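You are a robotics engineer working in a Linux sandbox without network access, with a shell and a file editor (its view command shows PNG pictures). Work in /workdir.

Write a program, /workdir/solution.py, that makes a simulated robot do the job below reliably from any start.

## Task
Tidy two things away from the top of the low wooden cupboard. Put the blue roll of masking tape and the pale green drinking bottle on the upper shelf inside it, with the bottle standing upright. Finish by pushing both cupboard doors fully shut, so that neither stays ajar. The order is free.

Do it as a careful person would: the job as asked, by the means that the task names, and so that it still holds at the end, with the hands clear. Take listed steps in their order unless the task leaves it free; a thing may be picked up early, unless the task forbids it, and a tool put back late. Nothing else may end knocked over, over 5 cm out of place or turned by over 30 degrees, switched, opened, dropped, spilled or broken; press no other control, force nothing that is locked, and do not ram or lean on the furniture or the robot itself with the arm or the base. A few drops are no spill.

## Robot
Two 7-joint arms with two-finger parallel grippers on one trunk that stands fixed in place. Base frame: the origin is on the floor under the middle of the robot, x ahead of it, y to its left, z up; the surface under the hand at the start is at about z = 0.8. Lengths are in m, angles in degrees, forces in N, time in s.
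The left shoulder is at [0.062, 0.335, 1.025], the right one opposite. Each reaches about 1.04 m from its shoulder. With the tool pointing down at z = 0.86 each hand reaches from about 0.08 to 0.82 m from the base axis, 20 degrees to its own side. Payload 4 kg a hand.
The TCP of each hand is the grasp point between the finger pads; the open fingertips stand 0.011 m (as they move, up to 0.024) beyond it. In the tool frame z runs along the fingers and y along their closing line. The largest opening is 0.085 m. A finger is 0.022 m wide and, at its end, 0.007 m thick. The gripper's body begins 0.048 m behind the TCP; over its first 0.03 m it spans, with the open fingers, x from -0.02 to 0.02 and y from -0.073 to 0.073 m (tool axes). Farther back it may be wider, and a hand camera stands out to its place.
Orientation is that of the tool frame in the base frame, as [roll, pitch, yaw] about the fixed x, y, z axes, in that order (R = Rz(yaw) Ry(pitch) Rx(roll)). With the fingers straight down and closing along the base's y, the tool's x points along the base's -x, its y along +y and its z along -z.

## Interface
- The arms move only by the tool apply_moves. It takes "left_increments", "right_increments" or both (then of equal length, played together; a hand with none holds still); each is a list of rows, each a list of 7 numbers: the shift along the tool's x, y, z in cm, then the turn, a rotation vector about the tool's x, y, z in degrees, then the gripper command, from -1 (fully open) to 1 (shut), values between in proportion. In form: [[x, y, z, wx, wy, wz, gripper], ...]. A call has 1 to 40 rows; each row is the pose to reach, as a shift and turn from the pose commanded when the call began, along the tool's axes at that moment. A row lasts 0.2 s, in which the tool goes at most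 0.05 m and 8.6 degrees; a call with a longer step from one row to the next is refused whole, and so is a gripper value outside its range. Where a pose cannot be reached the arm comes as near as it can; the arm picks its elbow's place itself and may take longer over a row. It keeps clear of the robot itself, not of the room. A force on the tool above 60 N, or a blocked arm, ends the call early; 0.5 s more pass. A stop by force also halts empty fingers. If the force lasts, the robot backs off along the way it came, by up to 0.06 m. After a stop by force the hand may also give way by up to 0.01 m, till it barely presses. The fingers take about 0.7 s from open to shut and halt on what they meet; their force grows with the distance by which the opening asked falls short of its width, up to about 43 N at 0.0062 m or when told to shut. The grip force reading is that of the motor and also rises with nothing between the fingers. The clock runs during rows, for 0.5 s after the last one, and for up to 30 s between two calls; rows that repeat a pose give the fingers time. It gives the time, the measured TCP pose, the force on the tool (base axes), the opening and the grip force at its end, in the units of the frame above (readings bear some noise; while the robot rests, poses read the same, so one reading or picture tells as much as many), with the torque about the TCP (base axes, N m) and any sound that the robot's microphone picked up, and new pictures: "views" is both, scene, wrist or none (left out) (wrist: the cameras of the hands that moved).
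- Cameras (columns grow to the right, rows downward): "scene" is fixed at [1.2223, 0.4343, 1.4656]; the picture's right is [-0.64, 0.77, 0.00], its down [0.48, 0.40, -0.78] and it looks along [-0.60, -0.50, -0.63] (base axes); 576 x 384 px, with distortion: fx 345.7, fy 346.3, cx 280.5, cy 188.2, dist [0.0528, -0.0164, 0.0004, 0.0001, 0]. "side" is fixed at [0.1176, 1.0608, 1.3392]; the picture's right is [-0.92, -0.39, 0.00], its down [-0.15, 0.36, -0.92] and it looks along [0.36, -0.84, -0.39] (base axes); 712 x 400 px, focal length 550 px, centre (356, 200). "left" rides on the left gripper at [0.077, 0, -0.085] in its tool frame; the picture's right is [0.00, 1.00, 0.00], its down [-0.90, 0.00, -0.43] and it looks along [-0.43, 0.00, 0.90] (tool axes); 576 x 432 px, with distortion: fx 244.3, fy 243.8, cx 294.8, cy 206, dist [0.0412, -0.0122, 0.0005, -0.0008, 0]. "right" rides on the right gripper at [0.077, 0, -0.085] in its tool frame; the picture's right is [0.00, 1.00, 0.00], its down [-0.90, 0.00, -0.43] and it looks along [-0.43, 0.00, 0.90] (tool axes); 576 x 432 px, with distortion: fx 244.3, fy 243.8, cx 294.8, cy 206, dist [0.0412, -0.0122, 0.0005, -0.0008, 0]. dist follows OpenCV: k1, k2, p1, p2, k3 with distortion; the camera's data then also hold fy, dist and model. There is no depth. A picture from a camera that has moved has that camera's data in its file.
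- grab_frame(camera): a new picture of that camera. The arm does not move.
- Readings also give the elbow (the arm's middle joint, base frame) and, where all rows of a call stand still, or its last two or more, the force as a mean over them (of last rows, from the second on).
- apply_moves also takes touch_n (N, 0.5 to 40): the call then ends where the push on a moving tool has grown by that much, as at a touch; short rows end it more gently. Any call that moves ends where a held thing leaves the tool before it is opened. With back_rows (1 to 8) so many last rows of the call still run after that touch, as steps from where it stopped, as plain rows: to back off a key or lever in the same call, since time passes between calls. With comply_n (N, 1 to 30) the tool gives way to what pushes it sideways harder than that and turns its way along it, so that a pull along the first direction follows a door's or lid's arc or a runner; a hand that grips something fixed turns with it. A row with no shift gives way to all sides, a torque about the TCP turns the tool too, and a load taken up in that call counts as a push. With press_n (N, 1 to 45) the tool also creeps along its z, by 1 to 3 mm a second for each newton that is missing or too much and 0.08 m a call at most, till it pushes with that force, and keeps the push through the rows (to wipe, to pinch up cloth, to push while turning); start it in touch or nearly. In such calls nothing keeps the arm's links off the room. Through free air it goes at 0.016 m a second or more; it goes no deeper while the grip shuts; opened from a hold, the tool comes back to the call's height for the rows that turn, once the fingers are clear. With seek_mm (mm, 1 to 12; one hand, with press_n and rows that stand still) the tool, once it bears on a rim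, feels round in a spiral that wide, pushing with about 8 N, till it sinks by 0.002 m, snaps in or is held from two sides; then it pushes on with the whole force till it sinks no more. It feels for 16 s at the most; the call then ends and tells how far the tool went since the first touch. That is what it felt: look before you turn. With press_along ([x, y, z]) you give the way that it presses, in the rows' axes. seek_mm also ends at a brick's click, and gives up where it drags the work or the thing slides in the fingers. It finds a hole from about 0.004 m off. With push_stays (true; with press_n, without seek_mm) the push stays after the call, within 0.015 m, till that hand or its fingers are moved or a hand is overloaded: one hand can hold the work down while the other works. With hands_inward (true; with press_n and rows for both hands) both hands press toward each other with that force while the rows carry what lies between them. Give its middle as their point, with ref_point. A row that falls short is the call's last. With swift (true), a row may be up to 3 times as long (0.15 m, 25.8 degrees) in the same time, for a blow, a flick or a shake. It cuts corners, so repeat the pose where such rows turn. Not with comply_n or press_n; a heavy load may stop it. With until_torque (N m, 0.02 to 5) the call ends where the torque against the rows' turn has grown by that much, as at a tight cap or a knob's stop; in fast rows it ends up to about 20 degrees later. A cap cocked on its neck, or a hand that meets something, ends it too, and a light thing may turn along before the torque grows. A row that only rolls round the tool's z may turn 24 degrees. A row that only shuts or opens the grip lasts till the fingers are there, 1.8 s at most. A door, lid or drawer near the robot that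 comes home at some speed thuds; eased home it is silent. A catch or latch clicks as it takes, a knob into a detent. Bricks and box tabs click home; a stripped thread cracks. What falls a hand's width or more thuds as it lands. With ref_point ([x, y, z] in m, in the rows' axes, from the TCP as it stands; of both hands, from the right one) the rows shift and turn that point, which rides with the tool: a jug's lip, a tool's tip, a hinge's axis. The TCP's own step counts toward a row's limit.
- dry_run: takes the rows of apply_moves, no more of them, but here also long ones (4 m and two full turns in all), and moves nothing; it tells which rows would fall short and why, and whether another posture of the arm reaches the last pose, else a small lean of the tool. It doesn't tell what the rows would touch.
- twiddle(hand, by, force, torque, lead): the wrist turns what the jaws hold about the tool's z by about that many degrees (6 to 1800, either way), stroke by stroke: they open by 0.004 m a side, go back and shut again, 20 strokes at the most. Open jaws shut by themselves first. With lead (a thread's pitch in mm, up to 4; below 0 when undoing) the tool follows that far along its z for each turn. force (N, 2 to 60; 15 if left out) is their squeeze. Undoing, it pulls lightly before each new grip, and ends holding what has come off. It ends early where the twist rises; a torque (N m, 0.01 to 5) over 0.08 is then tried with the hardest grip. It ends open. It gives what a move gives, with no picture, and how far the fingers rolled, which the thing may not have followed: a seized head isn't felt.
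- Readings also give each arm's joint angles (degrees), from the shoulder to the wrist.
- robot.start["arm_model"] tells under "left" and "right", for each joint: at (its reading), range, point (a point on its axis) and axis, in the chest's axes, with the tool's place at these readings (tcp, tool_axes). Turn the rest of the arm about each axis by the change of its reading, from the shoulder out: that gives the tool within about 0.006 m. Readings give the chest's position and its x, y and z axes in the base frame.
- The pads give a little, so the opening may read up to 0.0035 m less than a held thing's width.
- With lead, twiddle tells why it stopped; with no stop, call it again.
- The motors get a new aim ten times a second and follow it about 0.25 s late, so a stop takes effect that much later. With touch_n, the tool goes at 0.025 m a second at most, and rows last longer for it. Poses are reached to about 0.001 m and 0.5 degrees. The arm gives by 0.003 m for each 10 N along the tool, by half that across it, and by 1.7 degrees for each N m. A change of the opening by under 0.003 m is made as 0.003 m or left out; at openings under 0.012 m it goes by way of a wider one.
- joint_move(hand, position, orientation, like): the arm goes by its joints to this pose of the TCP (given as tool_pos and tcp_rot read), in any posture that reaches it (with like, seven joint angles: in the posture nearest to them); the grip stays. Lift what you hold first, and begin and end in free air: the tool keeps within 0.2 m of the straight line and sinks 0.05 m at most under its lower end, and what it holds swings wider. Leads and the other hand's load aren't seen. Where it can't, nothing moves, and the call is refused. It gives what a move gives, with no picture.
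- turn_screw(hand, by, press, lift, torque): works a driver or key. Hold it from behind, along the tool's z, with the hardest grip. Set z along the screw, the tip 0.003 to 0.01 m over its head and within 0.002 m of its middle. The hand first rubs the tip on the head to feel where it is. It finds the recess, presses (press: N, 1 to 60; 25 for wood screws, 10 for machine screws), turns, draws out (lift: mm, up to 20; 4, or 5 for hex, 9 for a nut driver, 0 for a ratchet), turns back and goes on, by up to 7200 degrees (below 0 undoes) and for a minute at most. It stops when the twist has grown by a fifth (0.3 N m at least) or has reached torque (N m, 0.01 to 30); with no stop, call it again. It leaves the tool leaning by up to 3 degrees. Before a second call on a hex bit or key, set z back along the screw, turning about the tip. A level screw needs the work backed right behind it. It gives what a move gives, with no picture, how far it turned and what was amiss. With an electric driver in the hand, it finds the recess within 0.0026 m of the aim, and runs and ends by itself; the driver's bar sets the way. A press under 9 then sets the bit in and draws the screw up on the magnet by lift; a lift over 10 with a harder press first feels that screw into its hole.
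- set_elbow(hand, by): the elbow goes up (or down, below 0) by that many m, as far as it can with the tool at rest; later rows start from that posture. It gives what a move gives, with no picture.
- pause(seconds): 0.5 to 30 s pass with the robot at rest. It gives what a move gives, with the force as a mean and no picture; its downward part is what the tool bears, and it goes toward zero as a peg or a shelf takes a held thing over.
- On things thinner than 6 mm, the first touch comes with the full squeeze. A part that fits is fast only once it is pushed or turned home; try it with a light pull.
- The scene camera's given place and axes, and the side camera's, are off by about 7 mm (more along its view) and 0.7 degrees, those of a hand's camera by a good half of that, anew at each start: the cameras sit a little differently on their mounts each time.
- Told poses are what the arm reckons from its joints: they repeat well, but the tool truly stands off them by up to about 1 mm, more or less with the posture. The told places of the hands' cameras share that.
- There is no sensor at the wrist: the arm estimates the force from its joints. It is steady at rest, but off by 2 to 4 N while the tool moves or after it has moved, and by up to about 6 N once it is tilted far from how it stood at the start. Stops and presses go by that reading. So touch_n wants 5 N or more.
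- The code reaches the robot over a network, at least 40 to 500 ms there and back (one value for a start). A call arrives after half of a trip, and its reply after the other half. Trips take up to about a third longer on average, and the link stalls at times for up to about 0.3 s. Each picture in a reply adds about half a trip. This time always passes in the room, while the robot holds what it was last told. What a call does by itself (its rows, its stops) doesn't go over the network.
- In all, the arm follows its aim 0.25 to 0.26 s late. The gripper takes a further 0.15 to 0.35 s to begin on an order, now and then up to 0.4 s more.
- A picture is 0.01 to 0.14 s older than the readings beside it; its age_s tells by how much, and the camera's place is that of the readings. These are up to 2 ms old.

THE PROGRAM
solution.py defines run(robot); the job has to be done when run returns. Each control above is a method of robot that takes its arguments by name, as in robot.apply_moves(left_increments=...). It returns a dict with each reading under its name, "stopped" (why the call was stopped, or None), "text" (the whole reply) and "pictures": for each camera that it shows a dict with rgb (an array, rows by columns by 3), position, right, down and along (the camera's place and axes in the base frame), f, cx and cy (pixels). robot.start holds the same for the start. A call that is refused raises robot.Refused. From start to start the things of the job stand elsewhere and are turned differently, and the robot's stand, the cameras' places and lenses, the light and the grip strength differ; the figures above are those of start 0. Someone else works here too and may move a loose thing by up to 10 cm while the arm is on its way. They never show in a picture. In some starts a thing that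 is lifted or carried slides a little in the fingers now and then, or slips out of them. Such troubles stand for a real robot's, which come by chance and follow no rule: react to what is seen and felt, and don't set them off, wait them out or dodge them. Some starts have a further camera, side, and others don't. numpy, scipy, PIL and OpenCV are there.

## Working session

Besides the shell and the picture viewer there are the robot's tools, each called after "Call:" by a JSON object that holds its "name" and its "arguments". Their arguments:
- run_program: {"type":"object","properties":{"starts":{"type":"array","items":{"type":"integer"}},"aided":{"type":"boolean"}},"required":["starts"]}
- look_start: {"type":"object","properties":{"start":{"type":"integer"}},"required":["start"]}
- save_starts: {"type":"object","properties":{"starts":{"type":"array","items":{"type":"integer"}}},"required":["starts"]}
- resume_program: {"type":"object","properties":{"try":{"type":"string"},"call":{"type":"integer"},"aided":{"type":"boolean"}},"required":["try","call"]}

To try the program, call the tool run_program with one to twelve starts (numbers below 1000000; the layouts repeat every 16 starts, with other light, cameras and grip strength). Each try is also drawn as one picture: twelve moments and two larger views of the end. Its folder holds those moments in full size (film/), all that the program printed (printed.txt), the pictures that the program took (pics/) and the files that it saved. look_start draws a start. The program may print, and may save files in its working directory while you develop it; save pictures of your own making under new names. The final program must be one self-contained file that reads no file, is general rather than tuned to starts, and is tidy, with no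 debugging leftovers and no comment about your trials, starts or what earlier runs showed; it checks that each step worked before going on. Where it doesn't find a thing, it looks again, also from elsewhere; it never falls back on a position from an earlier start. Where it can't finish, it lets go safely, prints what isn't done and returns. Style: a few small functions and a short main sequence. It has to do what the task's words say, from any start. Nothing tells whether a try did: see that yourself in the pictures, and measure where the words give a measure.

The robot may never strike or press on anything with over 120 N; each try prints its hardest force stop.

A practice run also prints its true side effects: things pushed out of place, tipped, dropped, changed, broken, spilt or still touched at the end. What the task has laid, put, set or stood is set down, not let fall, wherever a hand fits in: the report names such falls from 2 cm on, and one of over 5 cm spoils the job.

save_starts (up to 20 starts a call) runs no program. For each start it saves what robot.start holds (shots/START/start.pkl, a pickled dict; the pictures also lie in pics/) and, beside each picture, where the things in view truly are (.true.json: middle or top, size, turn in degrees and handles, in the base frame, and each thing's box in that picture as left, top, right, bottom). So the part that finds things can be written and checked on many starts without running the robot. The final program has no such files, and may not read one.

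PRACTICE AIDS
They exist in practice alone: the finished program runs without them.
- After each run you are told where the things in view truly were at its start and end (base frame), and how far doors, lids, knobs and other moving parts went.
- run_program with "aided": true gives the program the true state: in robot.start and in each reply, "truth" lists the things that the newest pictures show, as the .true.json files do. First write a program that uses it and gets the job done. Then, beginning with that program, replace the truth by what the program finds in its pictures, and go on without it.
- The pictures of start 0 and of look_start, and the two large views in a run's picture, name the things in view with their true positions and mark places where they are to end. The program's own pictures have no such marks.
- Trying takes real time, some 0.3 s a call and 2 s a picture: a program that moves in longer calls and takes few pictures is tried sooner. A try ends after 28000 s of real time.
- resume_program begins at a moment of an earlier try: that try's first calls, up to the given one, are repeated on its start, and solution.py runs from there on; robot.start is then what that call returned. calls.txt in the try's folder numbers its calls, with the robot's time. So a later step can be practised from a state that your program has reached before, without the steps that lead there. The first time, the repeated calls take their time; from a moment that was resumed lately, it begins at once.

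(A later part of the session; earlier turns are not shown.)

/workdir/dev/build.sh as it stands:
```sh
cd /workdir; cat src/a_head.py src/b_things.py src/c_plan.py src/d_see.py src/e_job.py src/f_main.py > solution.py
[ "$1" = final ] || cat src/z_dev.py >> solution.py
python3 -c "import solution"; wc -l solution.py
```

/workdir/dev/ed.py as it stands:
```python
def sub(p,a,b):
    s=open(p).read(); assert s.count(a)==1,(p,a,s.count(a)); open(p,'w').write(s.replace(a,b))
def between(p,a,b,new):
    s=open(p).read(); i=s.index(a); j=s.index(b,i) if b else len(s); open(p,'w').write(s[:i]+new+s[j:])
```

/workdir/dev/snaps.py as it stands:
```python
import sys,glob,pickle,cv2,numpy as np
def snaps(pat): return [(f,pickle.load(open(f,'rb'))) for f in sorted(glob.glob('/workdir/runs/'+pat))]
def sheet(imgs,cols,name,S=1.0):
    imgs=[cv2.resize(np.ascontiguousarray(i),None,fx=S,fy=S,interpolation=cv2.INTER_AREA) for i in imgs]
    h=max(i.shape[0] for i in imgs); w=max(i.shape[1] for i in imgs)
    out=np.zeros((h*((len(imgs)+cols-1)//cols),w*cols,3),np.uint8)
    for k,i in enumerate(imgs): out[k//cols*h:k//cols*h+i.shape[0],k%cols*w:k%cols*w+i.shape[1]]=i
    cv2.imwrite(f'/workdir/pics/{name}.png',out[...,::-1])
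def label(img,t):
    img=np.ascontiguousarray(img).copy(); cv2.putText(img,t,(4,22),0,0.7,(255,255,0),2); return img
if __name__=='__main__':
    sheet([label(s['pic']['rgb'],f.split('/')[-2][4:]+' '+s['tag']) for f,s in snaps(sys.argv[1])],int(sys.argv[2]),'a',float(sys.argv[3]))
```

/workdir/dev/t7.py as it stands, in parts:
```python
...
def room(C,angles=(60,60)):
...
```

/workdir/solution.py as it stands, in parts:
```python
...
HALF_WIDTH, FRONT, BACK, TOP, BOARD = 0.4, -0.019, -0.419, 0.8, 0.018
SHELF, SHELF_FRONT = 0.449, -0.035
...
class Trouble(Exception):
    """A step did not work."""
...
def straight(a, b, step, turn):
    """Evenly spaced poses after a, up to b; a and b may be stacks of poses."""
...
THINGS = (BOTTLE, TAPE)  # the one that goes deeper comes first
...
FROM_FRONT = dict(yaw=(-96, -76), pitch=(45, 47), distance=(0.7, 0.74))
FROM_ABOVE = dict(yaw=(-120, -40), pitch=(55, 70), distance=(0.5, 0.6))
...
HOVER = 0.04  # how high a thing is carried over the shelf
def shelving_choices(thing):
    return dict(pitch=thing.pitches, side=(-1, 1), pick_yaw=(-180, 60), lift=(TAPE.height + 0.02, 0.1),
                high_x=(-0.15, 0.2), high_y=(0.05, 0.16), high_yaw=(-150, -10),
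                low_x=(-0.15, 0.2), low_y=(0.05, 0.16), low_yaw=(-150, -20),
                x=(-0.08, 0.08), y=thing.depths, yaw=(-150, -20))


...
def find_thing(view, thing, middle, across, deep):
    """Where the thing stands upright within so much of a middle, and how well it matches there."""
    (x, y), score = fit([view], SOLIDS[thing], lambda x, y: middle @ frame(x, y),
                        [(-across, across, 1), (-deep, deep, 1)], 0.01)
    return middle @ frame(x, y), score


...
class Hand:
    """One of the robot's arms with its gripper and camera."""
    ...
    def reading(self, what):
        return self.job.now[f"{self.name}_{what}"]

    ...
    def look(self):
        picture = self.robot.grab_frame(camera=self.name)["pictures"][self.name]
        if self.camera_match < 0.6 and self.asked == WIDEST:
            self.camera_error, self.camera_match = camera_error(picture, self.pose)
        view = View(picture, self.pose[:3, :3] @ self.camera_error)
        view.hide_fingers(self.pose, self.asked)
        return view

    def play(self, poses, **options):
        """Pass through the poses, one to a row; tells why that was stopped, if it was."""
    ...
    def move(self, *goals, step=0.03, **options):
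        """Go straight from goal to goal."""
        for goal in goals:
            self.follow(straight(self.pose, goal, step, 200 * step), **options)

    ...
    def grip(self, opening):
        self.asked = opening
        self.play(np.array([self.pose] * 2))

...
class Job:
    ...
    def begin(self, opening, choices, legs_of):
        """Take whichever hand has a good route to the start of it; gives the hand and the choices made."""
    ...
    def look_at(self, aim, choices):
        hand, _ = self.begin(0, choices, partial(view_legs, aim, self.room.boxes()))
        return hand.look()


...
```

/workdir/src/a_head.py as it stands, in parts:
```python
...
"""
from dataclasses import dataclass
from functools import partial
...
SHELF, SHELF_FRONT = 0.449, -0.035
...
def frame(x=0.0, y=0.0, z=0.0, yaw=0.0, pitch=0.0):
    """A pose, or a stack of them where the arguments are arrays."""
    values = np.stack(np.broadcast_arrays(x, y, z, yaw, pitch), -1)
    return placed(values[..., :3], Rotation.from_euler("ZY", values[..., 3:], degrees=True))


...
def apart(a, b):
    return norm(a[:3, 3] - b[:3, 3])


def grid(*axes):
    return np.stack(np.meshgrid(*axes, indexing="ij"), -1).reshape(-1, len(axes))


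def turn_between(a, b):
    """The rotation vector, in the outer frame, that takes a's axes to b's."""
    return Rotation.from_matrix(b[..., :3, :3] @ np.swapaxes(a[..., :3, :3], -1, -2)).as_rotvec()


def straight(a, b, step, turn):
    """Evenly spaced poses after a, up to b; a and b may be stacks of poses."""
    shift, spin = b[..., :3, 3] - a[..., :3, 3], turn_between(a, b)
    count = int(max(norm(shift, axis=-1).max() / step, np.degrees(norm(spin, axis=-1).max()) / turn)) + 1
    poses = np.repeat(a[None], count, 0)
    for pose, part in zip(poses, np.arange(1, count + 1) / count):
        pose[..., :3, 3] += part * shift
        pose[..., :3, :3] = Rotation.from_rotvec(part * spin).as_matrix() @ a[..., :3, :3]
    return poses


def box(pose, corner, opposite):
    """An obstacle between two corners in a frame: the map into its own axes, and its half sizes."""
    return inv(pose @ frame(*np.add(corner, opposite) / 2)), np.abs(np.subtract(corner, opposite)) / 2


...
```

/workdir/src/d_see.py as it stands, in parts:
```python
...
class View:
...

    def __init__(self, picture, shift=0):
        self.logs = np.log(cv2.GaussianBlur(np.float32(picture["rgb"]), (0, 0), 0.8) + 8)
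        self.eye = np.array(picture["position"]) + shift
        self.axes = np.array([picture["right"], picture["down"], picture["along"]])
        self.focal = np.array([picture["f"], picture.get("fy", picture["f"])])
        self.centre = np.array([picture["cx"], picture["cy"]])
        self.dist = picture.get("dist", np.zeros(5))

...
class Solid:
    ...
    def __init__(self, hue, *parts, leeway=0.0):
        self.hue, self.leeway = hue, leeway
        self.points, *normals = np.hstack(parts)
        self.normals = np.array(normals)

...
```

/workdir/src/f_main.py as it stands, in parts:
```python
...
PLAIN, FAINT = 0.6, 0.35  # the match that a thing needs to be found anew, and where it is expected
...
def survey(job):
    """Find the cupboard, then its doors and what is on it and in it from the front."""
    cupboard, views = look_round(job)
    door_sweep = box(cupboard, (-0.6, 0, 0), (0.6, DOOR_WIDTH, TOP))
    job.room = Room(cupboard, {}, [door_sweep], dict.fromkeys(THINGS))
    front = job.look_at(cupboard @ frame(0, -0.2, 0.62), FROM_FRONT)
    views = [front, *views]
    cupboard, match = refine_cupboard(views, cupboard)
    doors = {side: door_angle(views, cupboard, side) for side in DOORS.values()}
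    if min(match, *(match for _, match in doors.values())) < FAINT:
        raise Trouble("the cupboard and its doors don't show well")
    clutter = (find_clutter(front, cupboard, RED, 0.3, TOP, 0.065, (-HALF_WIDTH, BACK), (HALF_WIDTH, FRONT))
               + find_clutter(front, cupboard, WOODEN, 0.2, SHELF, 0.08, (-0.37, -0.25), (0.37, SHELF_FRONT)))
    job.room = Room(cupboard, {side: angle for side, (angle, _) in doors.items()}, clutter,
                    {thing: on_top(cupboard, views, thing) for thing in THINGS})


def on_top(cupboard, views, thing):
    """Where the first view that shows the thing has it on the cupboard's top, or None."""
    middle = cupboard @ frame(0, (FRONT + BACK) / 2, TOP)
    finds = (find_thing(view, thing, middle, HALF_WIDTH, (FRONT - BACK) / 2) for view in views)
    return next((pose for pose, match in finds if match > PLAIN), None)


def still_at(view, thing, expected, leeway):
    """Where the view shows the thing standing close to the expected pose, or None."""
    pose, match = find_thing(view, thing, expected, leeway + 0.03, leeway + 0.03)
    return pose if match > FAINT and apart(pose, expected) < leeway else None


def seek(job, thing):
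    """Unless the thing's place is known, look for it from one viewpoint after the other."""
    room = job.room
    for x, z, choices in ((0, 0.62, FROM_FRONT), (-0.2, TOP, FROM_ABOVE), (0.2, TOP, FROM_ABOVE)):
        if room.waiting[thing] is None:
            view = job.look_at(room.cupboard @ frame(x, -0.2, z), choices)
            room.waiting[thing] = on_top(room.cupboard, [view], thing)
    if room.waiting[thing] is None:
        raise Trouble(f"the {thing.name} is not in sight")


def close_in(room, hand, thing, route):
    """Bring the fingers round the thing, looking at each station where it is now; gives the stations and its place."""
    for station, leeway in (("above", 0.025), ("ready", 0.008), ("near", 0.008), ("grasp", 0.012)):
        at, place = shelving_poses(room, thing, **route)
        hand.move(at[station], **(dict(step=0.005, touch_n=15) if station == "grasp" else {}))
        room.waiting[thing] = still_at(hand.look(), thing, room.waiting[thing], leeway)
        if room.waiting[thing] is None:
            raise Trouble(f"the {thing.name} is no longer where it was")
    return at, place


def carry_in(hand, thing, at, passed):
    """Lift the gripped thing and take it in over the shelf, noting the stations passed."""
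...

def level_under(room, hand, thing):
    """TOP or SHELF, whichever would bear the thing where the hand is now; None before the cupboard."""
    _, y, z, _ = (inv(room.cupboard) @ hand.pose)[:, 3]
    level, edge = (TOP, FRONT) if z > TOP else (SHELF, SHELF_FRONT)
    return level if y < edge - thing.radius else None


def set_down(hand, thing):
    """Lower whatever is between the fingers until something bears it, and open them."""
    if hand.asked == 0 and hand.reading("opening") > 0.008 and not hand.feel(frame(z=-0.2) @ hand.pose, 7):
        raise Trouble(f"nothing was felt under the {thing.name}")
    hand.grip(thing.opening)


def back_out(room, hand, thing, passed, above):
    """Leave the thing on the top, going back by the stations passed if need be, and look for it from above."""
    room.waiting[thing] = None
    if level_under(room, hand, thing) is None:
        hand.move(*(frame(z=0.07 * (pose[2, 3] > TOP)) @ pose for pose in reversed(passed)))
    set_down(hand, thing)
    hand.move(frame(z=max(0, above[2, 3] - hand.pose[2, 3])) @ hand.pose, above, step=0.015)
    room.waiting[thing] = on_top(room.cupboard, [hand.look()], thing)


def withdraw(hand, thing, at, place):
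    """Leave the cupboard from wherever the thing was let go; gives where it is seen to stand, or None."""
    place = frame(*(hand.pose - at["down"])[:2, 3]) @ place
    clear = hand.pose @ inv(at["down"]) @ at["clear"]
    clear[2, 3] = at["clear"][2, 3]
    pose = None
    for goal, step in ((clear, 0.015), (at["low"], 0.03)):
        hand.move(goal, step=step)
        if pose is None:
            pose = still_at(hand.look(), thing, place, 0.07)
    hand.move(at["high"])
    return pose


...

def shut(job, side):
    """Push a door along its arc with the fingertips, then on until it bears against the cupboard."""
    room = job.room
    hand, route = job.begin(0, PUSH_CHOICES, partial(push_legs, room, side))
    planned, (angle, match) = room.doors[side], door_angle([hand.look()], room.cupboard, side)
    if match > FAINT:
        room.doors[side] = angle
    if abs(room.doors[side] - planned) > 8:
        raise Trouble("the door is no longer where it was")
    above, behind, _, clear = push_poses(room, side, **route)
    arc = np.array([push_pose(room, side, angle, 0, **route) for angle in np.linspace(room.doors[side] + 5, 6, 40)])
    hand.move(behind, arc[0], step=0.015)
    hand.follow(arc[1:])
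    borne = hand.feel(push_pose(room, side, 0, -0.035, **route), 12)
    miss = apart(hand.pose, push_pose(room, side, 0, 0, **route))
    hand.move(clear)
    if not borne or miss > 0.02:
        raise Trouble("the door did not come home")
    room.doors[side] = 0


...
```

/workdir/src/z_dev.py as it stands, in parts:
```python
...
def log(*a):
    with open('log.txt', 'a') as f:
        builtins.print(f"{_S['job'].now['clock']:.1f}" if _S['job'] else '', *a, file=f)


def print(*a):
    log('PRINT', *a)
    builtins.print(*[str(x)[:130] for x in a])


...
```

```bash
cd /workdir && cat > dev/rep2.py <<'E'
import sys,glob,re,numpy as np
for d in sorted(glob.glob('/workdir/runs/'+sys.argv[1]+'*/log.txt'),key=lambda f:(f.split('/')[-2][:3],int(f.split('start')[1].split('/')[0]))):
    L=open(d).read().split('\n'); g=lambda k:[l.split(k,1)[1].strip() for l in L if k in l]
    th=[l.split() for l in g(' THING ')]; near=[t for t in th if t[1]=='shift' and int(t[2])<25]
    cup=g(' CUPBOARD ')[-1].replace('score ','')
    P=[x.split()[0][0]+'%.0f'%(1000*float(x.split()[1])) for x in g(' PLAN ')]
    print(d.split('/')[-2][9:],'cup',cup,'door',min(x.split()[3] for x in g(' DOOR ')),'plan',*P[1:],'near',min(t[4] for t in near),max((int(t[6]) for t in near if t[6]!='-'),default='-'),
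      'feel',*['%.0f'%float(x.split()[5])+('' if x.startswith('True') else '!') for x in g(' FEEL ')],'ref',len(g('REFUSED')),'click',len(g('click')),'thud',len(g('thud')),'|',*[x[17:60] for x in g(' PRINT ') if x!='Done.'])
E
python3 dev/rep2.py 019
```

```text
38 cup 3 -4 2 -0.0 0.66 door 0.51 plan l-34 r33 r35 r38 r0 l13 l14 near 0.62 3 feel 162 160 35 33 ref 0 click 2 thud 0 |
39 cup 3 4 -6 -0.9 0.64 door 0.61 plan l35 l37 l38 l15 r31 r-300 l19 l19 near 0.65 5 feel 164 162 42 45 ref 0 click 2 thud 0 | the tape: the tape is no longer where it wa
40 cup 3 5 -4 0.1 0.66 door 0.59 plan l35 l32 l22 r34 r-300 l21 l21 near 0.56 4 feel 163 164 43 42 ref 0 click 2 thud 0 |
41 cup 3 -7 -4 0.6 0.71 door 0.59 plan l35 l37 l17 r26 r-300 l18 l18 near 0.59 2 feel 161 166 44 41 ref 0 click 2 thud 0 |
42 cup 3 -0 -9 -0.3 0.66 door 0.58 plan l35 l26 l16 r32 r-300 l20 l19 near 0.69 4 feel 162 159 45 46 ref 0 click 2 thud 0 |
43 cup 3 -7 -4 0.7 0.62 door 0.60 plan l35 l37 l32 l16 r30 r-300 l18 l18 near 0.14 97 feel 161 161 44 40 ref 0 click 2 thud 0 | the tape: the tape is no longer where it wa
44 cup 3 -6 -5 0.5 0.64 door 0.66 plan l35 l38 l14 r32 r-300 l19 l20 near 0.68 1 feel 164 163 44 42 ref 0 click 2 thud 0 |
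45 cup 3 9 -5 -1.0 0.68 door 0.55 plan l-40 r33 r31 r39 r0 l15 l15 near 0.62 3 feel 166 164 40 41 ref 0 click 2 thud 0 |
46 cup 3 1 -5 -0.3 0.66 door 0.58 plan l-85 r18 r17 r21 l-41 r28 r40 r-3 l14 l15 near 0.57 3 feel 161 161 42 38 ref 0 click 2 thud 0 |
47 cup 3 2 -3 -0.6 0.67 door 0.54 plan l-36 r16 r22 r35 r40 r0 l15 l15 near 0.56 4 feel 160 161 37 37 ref 0 click 2 thud 0 |
48 cup 3 6 0 -0.7 0.66 door 0.51 plan l-37 r17 r27 r23 l-22 r21 r40 r0 l15 l15 near 0.56 4 feel 161 160 35 32 ref 0 click 2 thud 0 |
49 cup 3 6 -5 -0.8 0.64 door 0.60 plan l35 l36 l38 l21 r34 r-300 l20 l20 near 0.59 3 feel 161 160 40 42 ref 0 click 2 thud 0 | the tape: the tape is no longer where it wa
```

View /workdir/runs/019_start43/film.png

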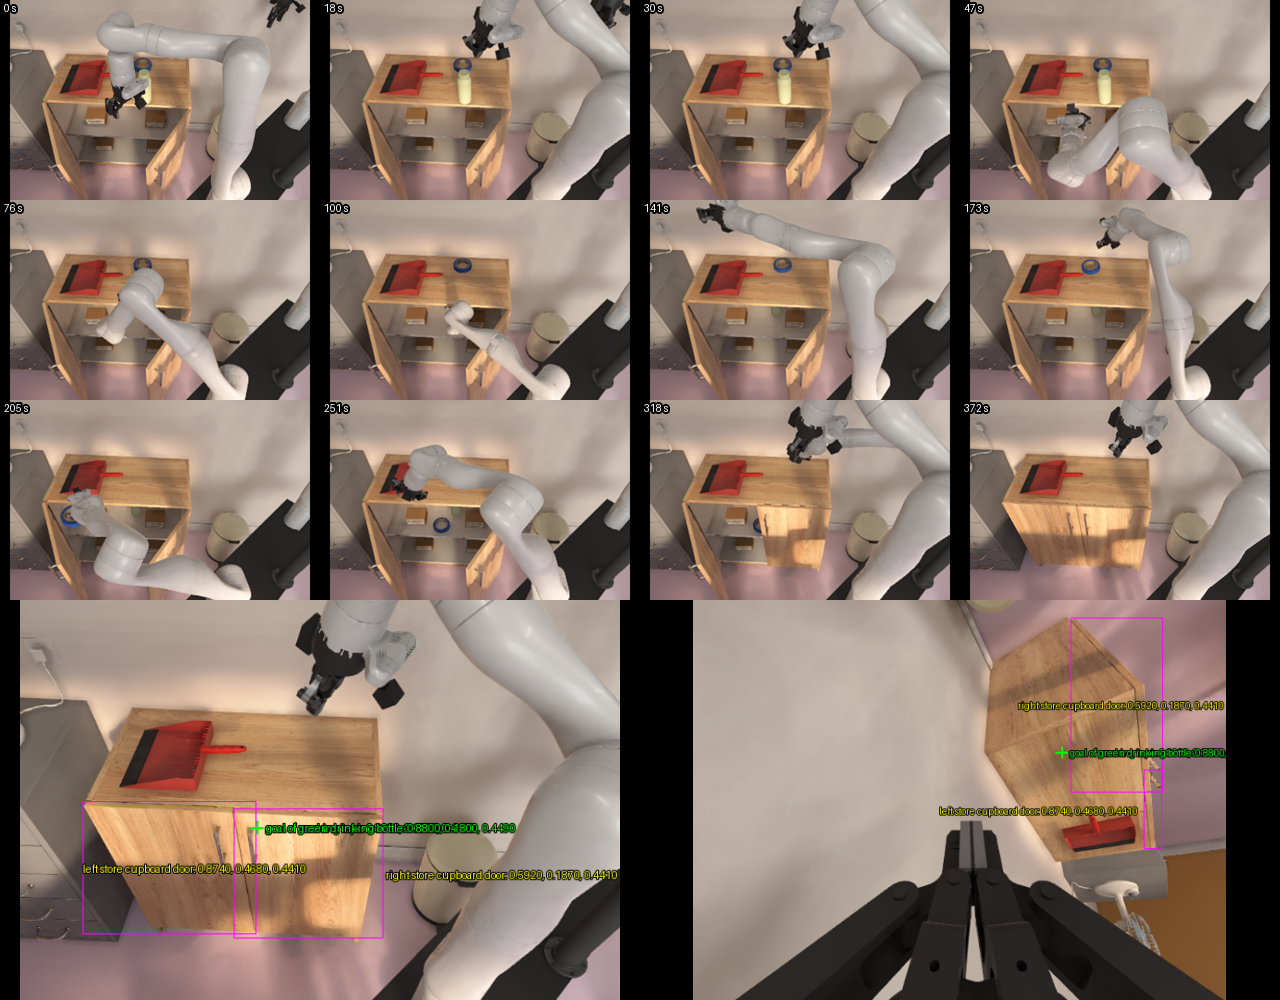

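```bash
cd /workdir && cat > src/z_fault.py <<'E'


# ================= fault injection (practice only)
_move = Hand.move
_done = set()
def _faulty(self, *goals, step=0.03, **options):
    goal = goals[0]
    op = self.reading('opening')
    if self.asked == 0 and op > 0.012 and step == 0.015 and goal[2, 3] < 0.7 and round(op, 1) not in _done:
        _done.add(round(op, 1))
        C = inv(self.job.room.cupboard)
        depth = (-0.085, -0.13, -0.1)[int(abs(self.job.robot.start['left_tool_pos'][0]) * 1e4) % 3] if op > 0.05 else -0.095
        poses = straight(self.pose, goal, step, 200 * step)
        poses = poses[:int(np.argmax((C @ poses)[:, 1, 3] < depth)) + 1 if ((C @ poses)[:, 1, 3] < depth).any() else len(poses)]
        self.play(poses)
        log('FAULT at', (C @ self.pose)[:3, 3])
        self.grip(op + 0.01); self.grip(0)
        self.play(straight(self.pose, goal, 0.01, 2)[:2])
        raise Trouble('injected slip')
    return _move(self, *goals, step=step, **options)
Hand.move = _faulty
E
sh dev/build.sh && cat src/z_fault.py >> solution.py && python3 -c "import solution"
```

```text
1002 solution.py
```

Call:
{"name": "run_program", "arguments": {"starts": [38,41,46], "aided": true}}

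```text
start 38: the program ran to its end; ended at 126 s after 51 calls; force stops 0; side effects: none; picture: runs/020_start38/film.png
truly, at the start (base frame, m): masking tape middle [0.364, -0.475, 0.812], turned -25.0 degrees; top store cupboard shelf top [0.65, -0.445, 0.449], turned 180.0 degrees; green drinking bottle middle [0.516, -0.436, 0.899], turned -140.0 degrees; left store cupboard door middle [0.941, -0.06, 0.441], turned to 60.0 degrees (shut 0.0, open 108.0); right store cupboard door middle [0.359, -0.06, 0.441], turned to 60.0 degrees (shut 0.0, open 108.0); bottle cap middle [0.516, -0.436, 0.99], turned -140.0 degrees
truly, at the end (base frame, m): masking tape middle [0.364, -0.475, 0.812], turned -25.0 degrees; top store cupboard shelf top [0.65, -0.445, 0.449], turned 180.0 degrees; green drinking bottle middle [0.673, -0.375, 0.548], turned -144.0 degrees; left store cupboard door middle [0.941, -0.06, 0.441], turned to 60.0 degrees (shut 0.0, open 108.0); right store cupboard door middle [0.359, -0.06, 0.441], turned to 60.0 degrees (shut 0.0, open 108.0)
truly, parts that move: left store cupboard door turns from 0 (shut) to 108 (open) degrees: 60 at the start, 60 to 60 on the way, 60 at the end; right store cupboard door turns from 0 (shut) to 108 (open) degrees: 60 at the start, 60 to 60 on the way, 60 at the end
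Trying to shelve the tape: neither arm has a clear route
Trying to shelve the tape: neither arm has a clear route
Trying to shelve the tape: neither arm has a clear route
Trying to shelve the tape: neither arm has a clear route
Trying to shelve the tape: neither arm has a clear route
Trying to shelve the tape: neither arm has a clear route
Not done: shelve the tape, shut the right door, shut the left door, draw the arm back

start 41: the program ran to its end; ended at 103 s after 46 calls; force stops 0; side effects: none; picture: runs/020_start41/film.png
truly, at the start (base frame, m): masking tape middle [0.692, -0.061, 0.812], turned -83.0 degrees; top store cupboard shelf top [0.845, 0.216, 0.449], turned -135.0 degrees; green drinking bottle middle [0.626, 0.218, 0.899], turned -48.0 degrees; left store cupboard door middle [0.778, 0.694, 0.441], turned to 60.0 degrees (shut 0.0, open 108.0); right store cupboard door middle [0.367, 0.282, 0.441], turned to 60.0 degrees (shut 0.0, open 108.0); bottle cap middle [0.626, 0.218, 0.99], turned -48.0 degrees
truly, at the end (base frame, m): masking tape middle [0.692, -0.061, 0.812], turned -83.0 degrees; top store cupboard shelf top [0.845, 0.216, 0.449], turned -135.0 degrees; green drinking bottle middle [0.786, 0.284, 0.548], turned -12.0 degrees; left store cupboard door middle [0.778, 0.694, 0.441], turned to 60.0 degrees (shut 0.0, open 108.0); right store cupboard door middle [0.367, 0.282, 0.441], turned to 60.0 degrees (shut 0.0, open 108.0); dustpan middle [0.955, 0.362, 0.832], turned 45.0 degrees
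truly, parts that move: left store cupboard door turns from 0 (shut) to 108 (open) degrees: 60 at the start, 60 to 60 on the way, 60 at the end; right store cupboard door turns from 0 (shut) to 108 (open) degrees: 60 at the start, 60 to 60 on the way, 60 at the end
Trying to shelve the tape: neither arm has a clear route
Trying to shelve the tape: neither arm has a clear route
Trying to shelve the tape: neither arm has a clear route
Trying to shelve the tape: neither arm has a clear route
Trying to shelve the tape: neither arm has a clear route
Trying to shelve the tape: neither arm has a clear route
Not done: shelve the tape, shut the right door, shut the left door, draw the arm back

start 46: the program ran to its end; ended at 124 s after 48 calls; force stops 0; side effects: none; picture: runs/020_start46/film.png
truly, at the start (base frame, m): masking tape middle [0.397, -0.567, 0.812], turned 25.0 degrees; top store cupboard shelf top [0.7, -0.445, 0.449], turned 180.0 degrees; green drinking bottle middle [0.345, -0.392, 0.899], turned 125.0 degrees; left store cupboard door middle [0.991, -0.06, 0.441], turned to 60.0 degrees (shut 0.0, open 108.0); right store cupboard door middle [0.409, -0.06, 0.441], turned to 60.0 degrees (shut 0.0, open 108.0); bottle cap middle [0.345, -0.392, 0.99], turned 125.0 degrees; dustpan middle [0.734, -0.42, 0.832], turned 0.0 degrees
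truly, at the end (base frame, m): masking tape middle [0.397, -0.567, 0.812], turned 25.0 degrees; top store cupboard shelf top [0.7, -0.445, 0.449], turned 180.0 degrees; green drinking bottle middle [0.714, -0.362, 0.548], turned 145.0 degrees; left store cupboard door middle [0.991, -0.06, 0.441], turned to 60.0 degrees (shut 0.0, open 108.0); right store cupboard door middle [0.409, -0.06, 0.441], turned to 60.0 degrees (shut 0.0, open 108.0); dustpan middle [0.734, -0.42, 0.832], turned 0.0 degrees; bottle cap middle [0.714, -0.362, 0.639], turned 145.0 degrees
truly, parts that move: left store cupboard door turns from 0 (shut) to 108 (open) degrees: 60 at the start, 60 to 60 on the way, 60 at the end; right store cupboard door turns from 0 (shut) to 108 (open) degrees: 60 at the start, 60 to 60 on the way, 60 at the end
Trying to shelve the tape: neither arm has a clear route
Trying to shelve the tape: neither arm has a clear route
Trying to shelve the tape: neither arm has a clear route
Trying to shelve the tape: neither arm has a clear route
Trying to shelve the tape: neither arm has a clear route
Trying to shelve the tape: neither arm has a clear route
Not done: shelve the tape, shut the right door, shut the left door, draw the arm back
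```

```bash
cd /workdir && python3 - <<'E'
import sys; sys.path.insert(0,'dev')
from ed import *
between('src/f_main.py','def withdraw(','def shut(','''def settle(hand, thing, at, place, regrips=2):
    """Set the thing down and draw back, taking it on if it is short of its place; gives where it stands, or None."""
    set_down(hand, thing)
    grasp = frame(z=(at["down"] - hand.pose)[2, 3]) @ hand.pose
    clear, foot = grasp @ inv(at["down"]) @ [at["clear"], place]
    hand.move(clear, step=0.015)
    pose = still_at(hand.look(), thing, shift(place, foot) @ place, 0.07)
    if pose is None or apart(pose, place) < 0.04 or not regrips:
        return pose
    with suppress(Trouble):
        hand.move(shift(foot, pose) @ clear, shift(foot, pose) @ grasp, step=0.005, touch_n=15)
        hand.grip(0)
        hand.move(frame(z=HOVER) @ hand.pose, at["hover"], step=0.01)
    return settle(hand, thing, at, place, regrips - 1)


def shelve(job, thing):
    room = job.room
    seek(job, thing)
    hand, route = job.begin(thing.opening, shelving_choices(thing), partial(shelving_legs, room, thing))
    above, passed = hand.pose, []
    try:
        at, place = close_in(room, hand, thing, route)
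        hand.grip(0)
        carry_in(hand, thing, at, passed)
    except Trouble:
        if level_under(room, hand, thing) != SHELF:
            back_out(room, hand, thing, passed, above)
            raise
    room.waiting[thing] = None
    pose = settle(hand, thing, at, place)
    hand.move(at["low"])
    if pose is None:
        pose = still_at(hand.look(), thing, place, 0.15)
    hand.move(at["high"])
    if pose is None:
        raise Trouble(f"the {thing.name} does not stand where it was set")
    del room.waiting[thing]
    room.clutter.append(thing.box(pose))


''')
sub('src/a_head.py','''def grid(*axes):''','''def shift(a, b):
    """The level move that takes a's origin over b's."""
    return frame(*(b - a)[:2, 3])


def grid(*axes):''')
sub('src/a_head.py','from dataclasses import','from contextlib import suppress\nfrom dataclasses import')
sub('src/a_head.py','''    shift, spin = b[..., :3, 3] - a[..., :3, 3], turn_between(a, b)
    count = int(max(norm(shift, axis=-1)''','''    way, spin = b[..., :3, 3] - a[..., :3, 3], turn_between(a, b)
    count = int(max(norm(way, axis=-1)''')
sub('src/a_head.py','part * shift','part * way')
sub('src/d_see.py','def __init__(self, picture, shift=0):','def __init__(self, picture, offset=0):')
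sub('src/d_see.py','picture["position"]) + shift','picture["position"]) + offset')
E
sh dev/build.sh && cat src/z_fault.py >> solution.py && python3 -c "import solution"
```

```text
1013 solution.py
```

Call:
{"name": "run_program", "arguments": {"starts": [38,41,46], "aided": true}}

```text
start 38: the program ran to its end; ended at 377 s after 172 calls; force stops 0; side effects: none; picture: runs/021_start38/film.png
truly, at the start (base frame, m): masking tape middle [0.364, -0.475, 0.812], turned -25.0 degrees; top store cupboard shelf top [0.65, -0.445, 0.449], turned 180.0 degrees; green drinking bottle middle [0.516, -0.436, 0.899], turned -140.0 degrees; left store cupboard door middle [0.941, -0.06, 0.441], turned to 60.0 degrees (shut 0.0, open 108.0); right store cupboard door middle [0.359, -0.06, 0.441], turned to 60.0 degrees (shut 0.0, open 108.0); bottle cap middle [0.516, -0.436, 0.99], turned -140.0 degrees
truly, at the end (base frame, m): masking tape middle [0.693, -0.328, 0.461], turned 42.0 degrees; top store cupboard shelf top [0.65, -0.445, 0.449], turned 180.0 degrees; green drinking bottle middle [0.614, -0.441, 0.548], turned -150.0 degrees; left store cupboard door middle [0.941, -0.06, 0.441], turned to 60.0 degrees (shut 0.0, open 108.0); right store cupboard door middle [0.359, -0.06, 0.441], turned to 60.0 degrees (shut 0.0, open 108.0)
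truly, parts that move: left store cupboard door turns from 0 (shut) to 108 (open) degrees: 60 at the start, 60 to 60 on the way, 60 at the end; right store cupboard door turns from 0 (shut) to 108 (open) degrees: 60 at the start, 60 to 60 on the way, 60 at the end
Trying to shelve the tape: injected slip
Trying to shelve the tape: the tape is not in sight
Trying to shelve the tape: the tape is not in sight
Trying to shelve the tape: the tape is not in sight
Trying to shelve the tape: the tape is not in sight
Trying to shelve the tape: the tape is not in sight
Not done: shelve the tape, shut the right door, shut the left door, draw the arm back

start 41: the program ran to its end; ended at 360 s after 164 calls; force stops 0; side effects: masking tape was let fall 3 cm into its place; picture: runs/021_start41/film.png
truly, at the start (base frame, m): masking tape middle [0.692, -0.061, 0.812], turned -83.0 degrees; top store cupboard shelf top [0.845, 0.216, 0.449], turned -135.0 degrees; green drinking bottle middle [0.626, 0.218, 0.899], turned -48.0 degrees; left store cupboard door middle [0.778, 0.694, 0.441], turned to 60.0 degrees (shut 0.0, open 108.0); right store cupboard door middle [0.367, 0.282, 0.441], turned to 60.0 degrees (shut 0.0, open 108.0); bottle cap middle [0.626, 0.218, 0.99], turned -48.0 degrees
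truly, at the end (base frame, m): masking tape middle [0.739, 0.246, 0.461], turned -95.0 degrees; top store cupboard shelf top [0.845, 0.216, 0.449], turned -135.0 degrees; green drinking bottle middle [0.846, 0.193, 0.548], turned -13.0 degrees; left store cupboard door middle [0.778, 0.694, 0.441], turned to 60.0 degrees (shut 0.0, open 108.0); right store cupboard door middle [0.367, 0.282, 0.441], turned to 60.0 degrees (shut 0.0, open 108.0)
truly, parts that move: left store cupboard door turns from 0 (shut) to 108 (open) degrees: 60 at the start, 60 to 60 on the way, 60 at the end; right store cupboard door turns from 0 (shut) to 108 (open) degrees: 60 at the start, 60 to 60 on the way, 60 at the end
Trying to shelve the tape: stopped in row 6 (left hand): the held thing left the tool; the commanded pose is now the measured one
Trying to shelve the tape: injected slip
Trying to shelve the tape: the tape is not in sight
Trying to shelve the tape: the tape is not in sight
Trying to shelve the tape: the tape is not in sight
Trying to shelve the tape: the tape is not in sight
Not done: shelve the tape, shut the right door, shut the left door, draw the arm back

start 46: the program ran to its end; ended at 389 s after 139 calls; force stops 0; side effects: masking tape was let fall 3 cm into its place; picture: runs/021_start46/film.png
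truly, at the start (base frame, m): masking tape middle [0.397, -0.567, 0.812], turned 25.0 degrees; top store cupboard shelf top [0.7, -0.445, 0.449], turned 180.0 degrees; green drinking bottle middle [0.345, -0.392, 0.899], turned 125.0 degrees; left store cupboard door middle [0.991, -0.06, 0.441], turned to 60.0 degrees (shut 0.0, open 108.0); right store cupboard door middle [0.409, -0.06, 0.441], turned to 60.0 degrees (shut 0.0, open 108.0); bottle cap middle [0.345, -0.392, 0.99], turned 125.0 degrees; dustpan middle [0.734, -0.42, 0.832], turned 0.0 degrees
truly, at the end (base frame, m): masking tape middle [0.744, -0.329, 0.461], turned 69.0 degrees; top store cupboard shelf top [0.7, -0.445, 0.449], turned 180.0 degrees; green drinking bottle middle [0.647, -0.448, 0.548], turned 129.0 degrees; left store cupboard door middle [0.899, -0.237, 0.441], turned to -0.0 degrees (shut 0.0, open 108.0); right store cupboard door middle [0.501, -0.237, 0.441], turned to -0.0 degrees (shut 0.0, open 108.0)
truly, parts that move: left store cupboard door turns from 0 (shut) to 108 (open) degrees: 60 at the start, -0 to 60 on the way, -0 at the end; right store cupboard door turns from 0 (shut) to 108 (open) degrees: 60 at the start, 0 to 60 on the way, -0 at the end
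Trying to shelve the tape: the tape is no longer where it was
Done.
```

```bash
cd /workdir && python3 - <<'E'
import sys; sys.path.insert(0,'dev')
from ed import *
sub('src/f_main.py','{thing: on_top(cupboard, views, thing) for thing in THINGS})','{thing: standing_on(TOP, cupboard, views, thing) for thing in THINGS})')
between('src/f_main.py','def on_top(','def still_at(','''def standing_on(level, cupboard, views, thing):
    """Where the first view that shows the thing has it on the top or the shelf, or None."""
    middle = cupboard @ frame(0, (FRONT + BACK) / 2, level)
    finds = (find_thing(view, thing, middle, HALF_WIDTH, (FRONT - BACK) / 2) for view in views)
    return next((pose for pose, match in finds if match > PLAIN), None)


''')
between('src/f_main.py','def seek(','def close_in(','''def seek(job, thing):
    """Look for the thing from one viewpoint after the other; gives its pose."""
    cupboard = job.room.cupboard
    for x, z, choices in ((0, 0.62, FROM_FRONT), (-0.2, TOP, FROM_ABOVE), (0.2, TOP, FROM_ABOVE)):
        view = job.look_at(cupboard @ frame(x, -0.2, z), choices)
        for level in (TOP, SHELF):
            pose = standing_on(level, cupboard, [view], thing)
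            if pose is not None:
                return pose
    raise Trouble(f"the {thing.name} is not in sight")


''')
between('src/f_main.py','def level_under(','def set_down(','''def level_under(room, hand):
    """TOP or SHELF, whichever the hand is well over; None before the cupboard."""
    _, y, z, _ = (inv(room.cupboard) @ hand.pose)[:, 3]
    level, edge = (TOP, FRONT) if z > TOP else (SHELF, SHELF_FRONT)
    return level if y < edge - 0.04 else None


''')
sub('src/f_main.py','if level_under(room, hand, thing) is None','if level_under(room, hand) is None')
sub('src/f_main.py','= on_top(room.cupboard, [hand.look()], thing)','= standing_on(TOP, room.cupboard, [hand.look()], thing)')
between('src/f_main.py','def shelve(','def shut(','''def transfer(job, thing):
    """Take the thing from the top to the shelf; gives where it is seen to stand there."""
    room = job.room
    hand, route = job.begin(thing.opening, shelving_choices(thing), partial(shelving_legs, room, thing))
    above, passed = hand.pose, []
    try:
        at, place = close_in(room, hand, thing, route)
        hand.grip(0)
        carry_in(hand, thing, at, passed)
    except Trouble:
        if level_under(room, hand) != SHELF:
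            back_out(room, hand, thing, passed, above)
            raise
    room.waiting[thing] = None
    pose = settle(hand, thing, at, place)
    hand.move(at["low"])
    if pose is None:
        pose = still_at(hand.look(), thing, place, 0.15)
    hand.move(at["high"])
    if pose is None:
        raise Trouble(f"the {thing.name} does not stand where it was set")
    return pose


def shelve(job, thing):
    room = job.room
    if room.waiting[thing] is None:
        room.waiting[thing] = seek(job, thing)
    pose = room.waiting[thing]
    if np.isclose(pose[2, 3], TOP):
        pose = transfer(job, thing)
    del room.waiting[thing]
    room.clutter.append(thing.box(pose))


''')
E
sed -i 's/else -0.095/else (-0.045, -0.07, -0.08)[int(abs(self.job.robot.start["left_tool_pos"][1]) * 1e4) % 3]/' src/z_fault.py
sh dev/build.sh && cat src/z_fault.py >> solution.py && python3 -c "import solution"
```

```text
1024 solution.py
```

Call:
{"name": "run_program", "arguments": {"starts": [38,41,44,45], "aided": true}}

```text
start 38: the program ran to its end; ended at 346 s after 135 calls; force stops 0; side effects: none; picture: runs/022_start38/film.png
truly, at the start (base frame, m): masking tape middle [0.364, -0.475, 0.812], turned -25.0 degrees; top store cupboard shelf top [0.65, -0.445, 0.449], turned 180.0 degrees; green drinking bottle middle [0.516, -0.436, 0.899], turned -140.0 degrees; left store cupboard door middle [0.941, -0.06, 0.441], turned to 60.0 degrees (shut 0.0, open 108.0); right store cupboard door middle [0.359, -0.06, 0.441], turned to 60.0 degrees (shut 0.0, open 108.0); bottle cap middle [0.516, -0.436, 0.99], turned -140.0 degrees
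truly, at the end (base frame, m): masking tape middle [0.7, -0.335, 0.461], turned 25.0 degrees; top store cupboard shelf top [0.65, -0.445, 0.449], turned 180.0 degrees; green drinking bottle middle [0.598, -0.445, 0.548], turned -153.0 degrees; left store cupboard door middle [0.849, -0.237, 0.441], turned to -0.0 degrees (shut 0.0, open 108.0); right store cupboard door middle [0.451, -0.237, 0.441], turned to -0.0 degrees (shut 0.0, open 108.0)
truly, parts that move: left store cupboard door turns from 0 (shut) to 108 (open) degrees: 60 at the start, -0 to 60 on the way, -0 at the end; right store cupboard door turns from 0 (shut) to 108 (open) degrees: 60 at the start, 0 to 60 on the way, -0 at the end
Trying to shelve the tape: the tape is no longer where it was
Done.

start 41: the program ran to its end; ended at 351 s after 133 calls; force stops 0; side effects: masking tape was let fall 3 cm into its place; picture: runs/022_start41/film.png
truly, at the start (base frame, m): masking tape middle [0.692, -0.061, 0.812], turned -83.0 degrees; top store cupboard shelf top [0.845, 0.216, 0.449], turned -135.0 degrees; green drinking bottle middle [0.626, 0.218, 0.899], turned -48.0 degrees; left store cupboard door middle [0.778, 0.694, 0.441], turned to 60.0 degrees (shut 0.0, open 108.0); right store cupboard door middle [0.367, 0.282, 0.441], turned to 60.0 degrees (shut 0.0, open 108.0); bottle cap middle [0.626, 0.218, 0.99], turned -48.0 degrees
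truly, at the end (base frame, m): masking tape middle [0.771, 0.317, 0.461], turned -94.0 degrees; top store cupboard shelf top [0.845, 0.216, 0.449], turned -135.0 degrees; green drinking bottle middle [0.827, 0.182, 0.548], turned -22.0 degrees; left store cupboard door middle [0.838, 0.504, 0.441], turned to -0.0 degrees (shut 0.0, open 108.0); right store cupboard door middle [0.557, 0.222, 0.441], turned to -0.0 degrees (shut 0.0, open 108.0)
truly, parts that move: left store cupboard door turns from 0 (shut) to 108 (open) degrees: 60 at the start, -0 to 60 on the way, -0 at the end; right store cupboard door turns from 0 (shut) to 108 (open) degrees: 60 at the start, 0 to 60 on the way, -0 at the end
Trying to shelve the tape: stopped in row 7 (left hand): the held thing left the tool; the commanded pose is now the measured one
Done.

start 44: the program ran to its end; ended at 295 s after 138 calls; force stops 0; side effects: none; picture: runs/022_start44/film.png
truly, at the start (base frame, m): masking tape middle [0.584, -0.072, 0.812], turned 38.0 degrees; top store cupboard shelf top [0.845, 0.145, 0.449], turned -135.0 degrees; green drinking bottle middle [0.649, 0.058, 0.899], turned 115.0 degrees; left store cupboard door middle [0.778, 0.624, 0.441], turned to 60.0 degrees (shut 0.0, open 108.0); right store cupboard door middle [0.367, 0.211, 0.441], turned to 60.0 degrees (shut 0.0, open 108.0); bottle cap middle [0.649, 0.058, 0.99], turned 115.0 degrees
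truly, at the end (base frame, m): masking tape middle [0.584, -0.072, 0.812], turned 38.0 degrees; top store cupboard shelf top [0.845, 0.145, 0.449], turned -135.0 degrees; green drinking bottle middle [0.81, 0.158, 0.548], turned 132.0 degrees; left store cupboard door middle [0.778, 0.624, 0.441], turned to 60.0 degrees (shut 0.0, open 108.0); right store cupboard door middle [0.367, 0.211, 0.441], turned to 60.0 degrees (shut 0.0, open 108.0)
truly, parts that move: left store cupboard door turns from 0 (shut) to 108 (open) degrees: 60 at the start, 60 to 60 on the way, 60 at the end; right store cupboard door turns from 0 (shut) to 108 (open) degrees: 60 at the start, 60 to 60 on the way, 60 at the end
Trying to shelve the bottle: stopped in row 5 (left hand): the held thing left the tool; the commanded pose is now the measured on
Trying to shelve the bottle: the bottle does not stand where it was set
Trying to shelve the bottle: the bottle is not in sight
Trying to shelve the bottle: the bottle is not in sight
Trying to shelve the bottle: the bottle is not in sight
Trying to shelve the bottle: the bottle is not in sight
Not done: shelve the bottle, shelve the tape, shut the right door, shut the left door, draw the arm back

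start 45: the program ran to its end; ended at 340 s after 118 calls; force stops 0; side effects: masking tape was let fall 4 cm into its place; picture: runs/022_start45/film.png
truly, at the start (base frame, m): masking tape middle [0.618, -0.485, 0.812], turned 155.0 degrees; top store cupboard shelf top [0.65, -0.445, 0.449], turned 180.0 degrees; green drinking bottle middle [0.539, -0.282, 0.899], turned 94.0 degrees; left store cupboard door middle [0.941, -0.06, 0.441], turned to 60.0 degrees (shut 0.0, open 108.0); right store cupboard door middle [0.359, -0.06, 0.441], turned to 60.0 degrees (shut 0.0, open 108.0); bottle cap middle [0.539, -0.282, 0.99], turned 94.0 degrees
truly, at the end (base frame, m): masking tape middle [0.696, -0.314, 0.461], turned 150.0 degrees; top store cupboard shelf top [0.65, -0.445, 0.449], turned 180.0 degrees; green drinking bottle middle [0.601, -0.455, 0.548], turned 53.0 degrees; left store cupboard door middle [0.849, -0.237, 0.441], turned to -0.0 degrees (shut 0.0, open 108.0); right store cupboard door middle [0.451, -0.237, 0.441], turned to -0.0 degrees (shut 0.0, open 108.0)
truly, parts that move: left store cupboard door turns from 0 (shut) to 108 (open) degrees: 60 at the start, -0 to 60 on the way, -0 at the end; right store cupboard door turns from 0 (shut) to 108 (open) degrees: 60 at the start, 0 to 60 on the way, -0 at the end
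Done.
```

```bash
cd /workdir && grep -n -A24 FAULT runs/022_start44/log.txt | sed 's/ q \[[^]]*\]//; s/.left sto.*//' | cut -c1-170; python3 - <<'E'
import sys; sys.path.insert(0,'dev')
from snaps import *
L=snaps('022_start44/snap_*')[14:20]
sheet([label(s['pic']['rgb'],f.split('/')[-2][4:]+' '+s['tag']) for f,s in L],3,'a',0.7)
E
```

```text
80:141.5 FAULT at [ 0.018 -0.134  0.615]
81-141.5 left rows 2  p [0.8, 0.21, 0.6163] F [-1.5, 2.0, -1.1] op 0.0797  []
82-143.1 left rows 2  p [0.8, 0.21, 0.6164] F [-1.7, 2.3, 1.0] op 0.0685  []
83-145.9 left rows 2  p [0.8048, 0.1928, 0.6181] F [-1.0, 4.9, 3.4] op 0.0676  []
84-147.0 left rows 40 7 p [0.8077, 0.1919, 0.6183] F [-2.2, 3.6, 1.3] op 0.0676 stopped in row 6 (left hand): the force on the tool changed by as much as was asked; the c
85-148.8 snap 15 left {'masking ': ([0.584, -0.072, 0.812], 0), 'green dr': ([0.809, 0.194, 0.55], 5), 
86-148.8 FEEL True 7 left to go 200.2 {'maski': (0.8, 0), 'green': (0.447, 5)}
87-148.8 left rows 2  p [0.8077, 0.1919, 0.6182] F [-1.0, 3.0, -0.9] op 0.0853  []
88-150.7 left rows 6  p [0.7318, 0.2286, 0.5931] F [0.3, 1.9, -0.1] op 0.0853  []
89-152.6 snap 16 left {'masking ': ([0.584, -0.072, 0.812], 0), 'green dr': ([0.805, 0.201, 0.548], 0), 
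90-152.6 THING bottle shift 14 score 0.75 err 1
91-152.6 left rows 3 15 p [0.722, 0.2383, 0.5921] F [-0.3, 3.0, -0.2] op 0.0853  []
92-154.2 left rows 18 15 p [0.7985, 0.2025, 0.5753] F [-1.3, 1.8, 0.1] op 0.0853  []
93-158.7 left rows 2  p [0.7991, 0.2031, 0.5758] F [-1.2, 2.2, -0.1] op 0.068  []
94-160.9 left rows 5  p [0.7987, 0.2024, 0.6155] F [-1.0, 2.6, -3.5] op 0.0676  []
95-163.1 left rows 10  p [0.8224, 0.1094, 0.6211] F [-0.2, 3.5, 2.6] op 0.0636  []
96-165.8 left rows 40 7 p [0.8256, 0.1067, 0.6199] F [0.0, 1.4, -0.6] op 0.0636 stopped in row 7 (left hand): the force on the tool changed by as much as was asked; the c
97-167.9 snap 17 left {'masking ': ([0.584, -0.072, 0.812], 0), 'green dr': ([0.823, 0.121, 0.551], 20), 
98-167.9 FEEL True 7 left to go 198.8 {'maski': (0.8, 0), 'green': (0.443, 20)}
99-167.9 left rows 2  p [0.8256, 0.107, 0.6198] F [-0.4, 1.4, -0.6] op 0.0853  []
100-169.9 left rows 6  p [0.7574, 0.1564, 0.5931] F [0.5, 2.3, 1.2] op 0.0853  []
101-171.8 snap 18 left {'masking ': ([0.584, -0.072, 0.812], 0), 'green dr': ([0.794, 0.153, 0.551], 8), 
102-171.8 THING bottle shift 71 score 0.50 err 18
103-171.8 left rows 11  p [0.7463, 0.456, 0.6162] F [-1.3, 2.0, -1.6] op 0.0853  []
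104-175.1 snap 19 left {'masking ': ([0.584, -0.072, 0.812], 0), 'green dr': ([0.81, 0.158, 0.548], 0), 
```

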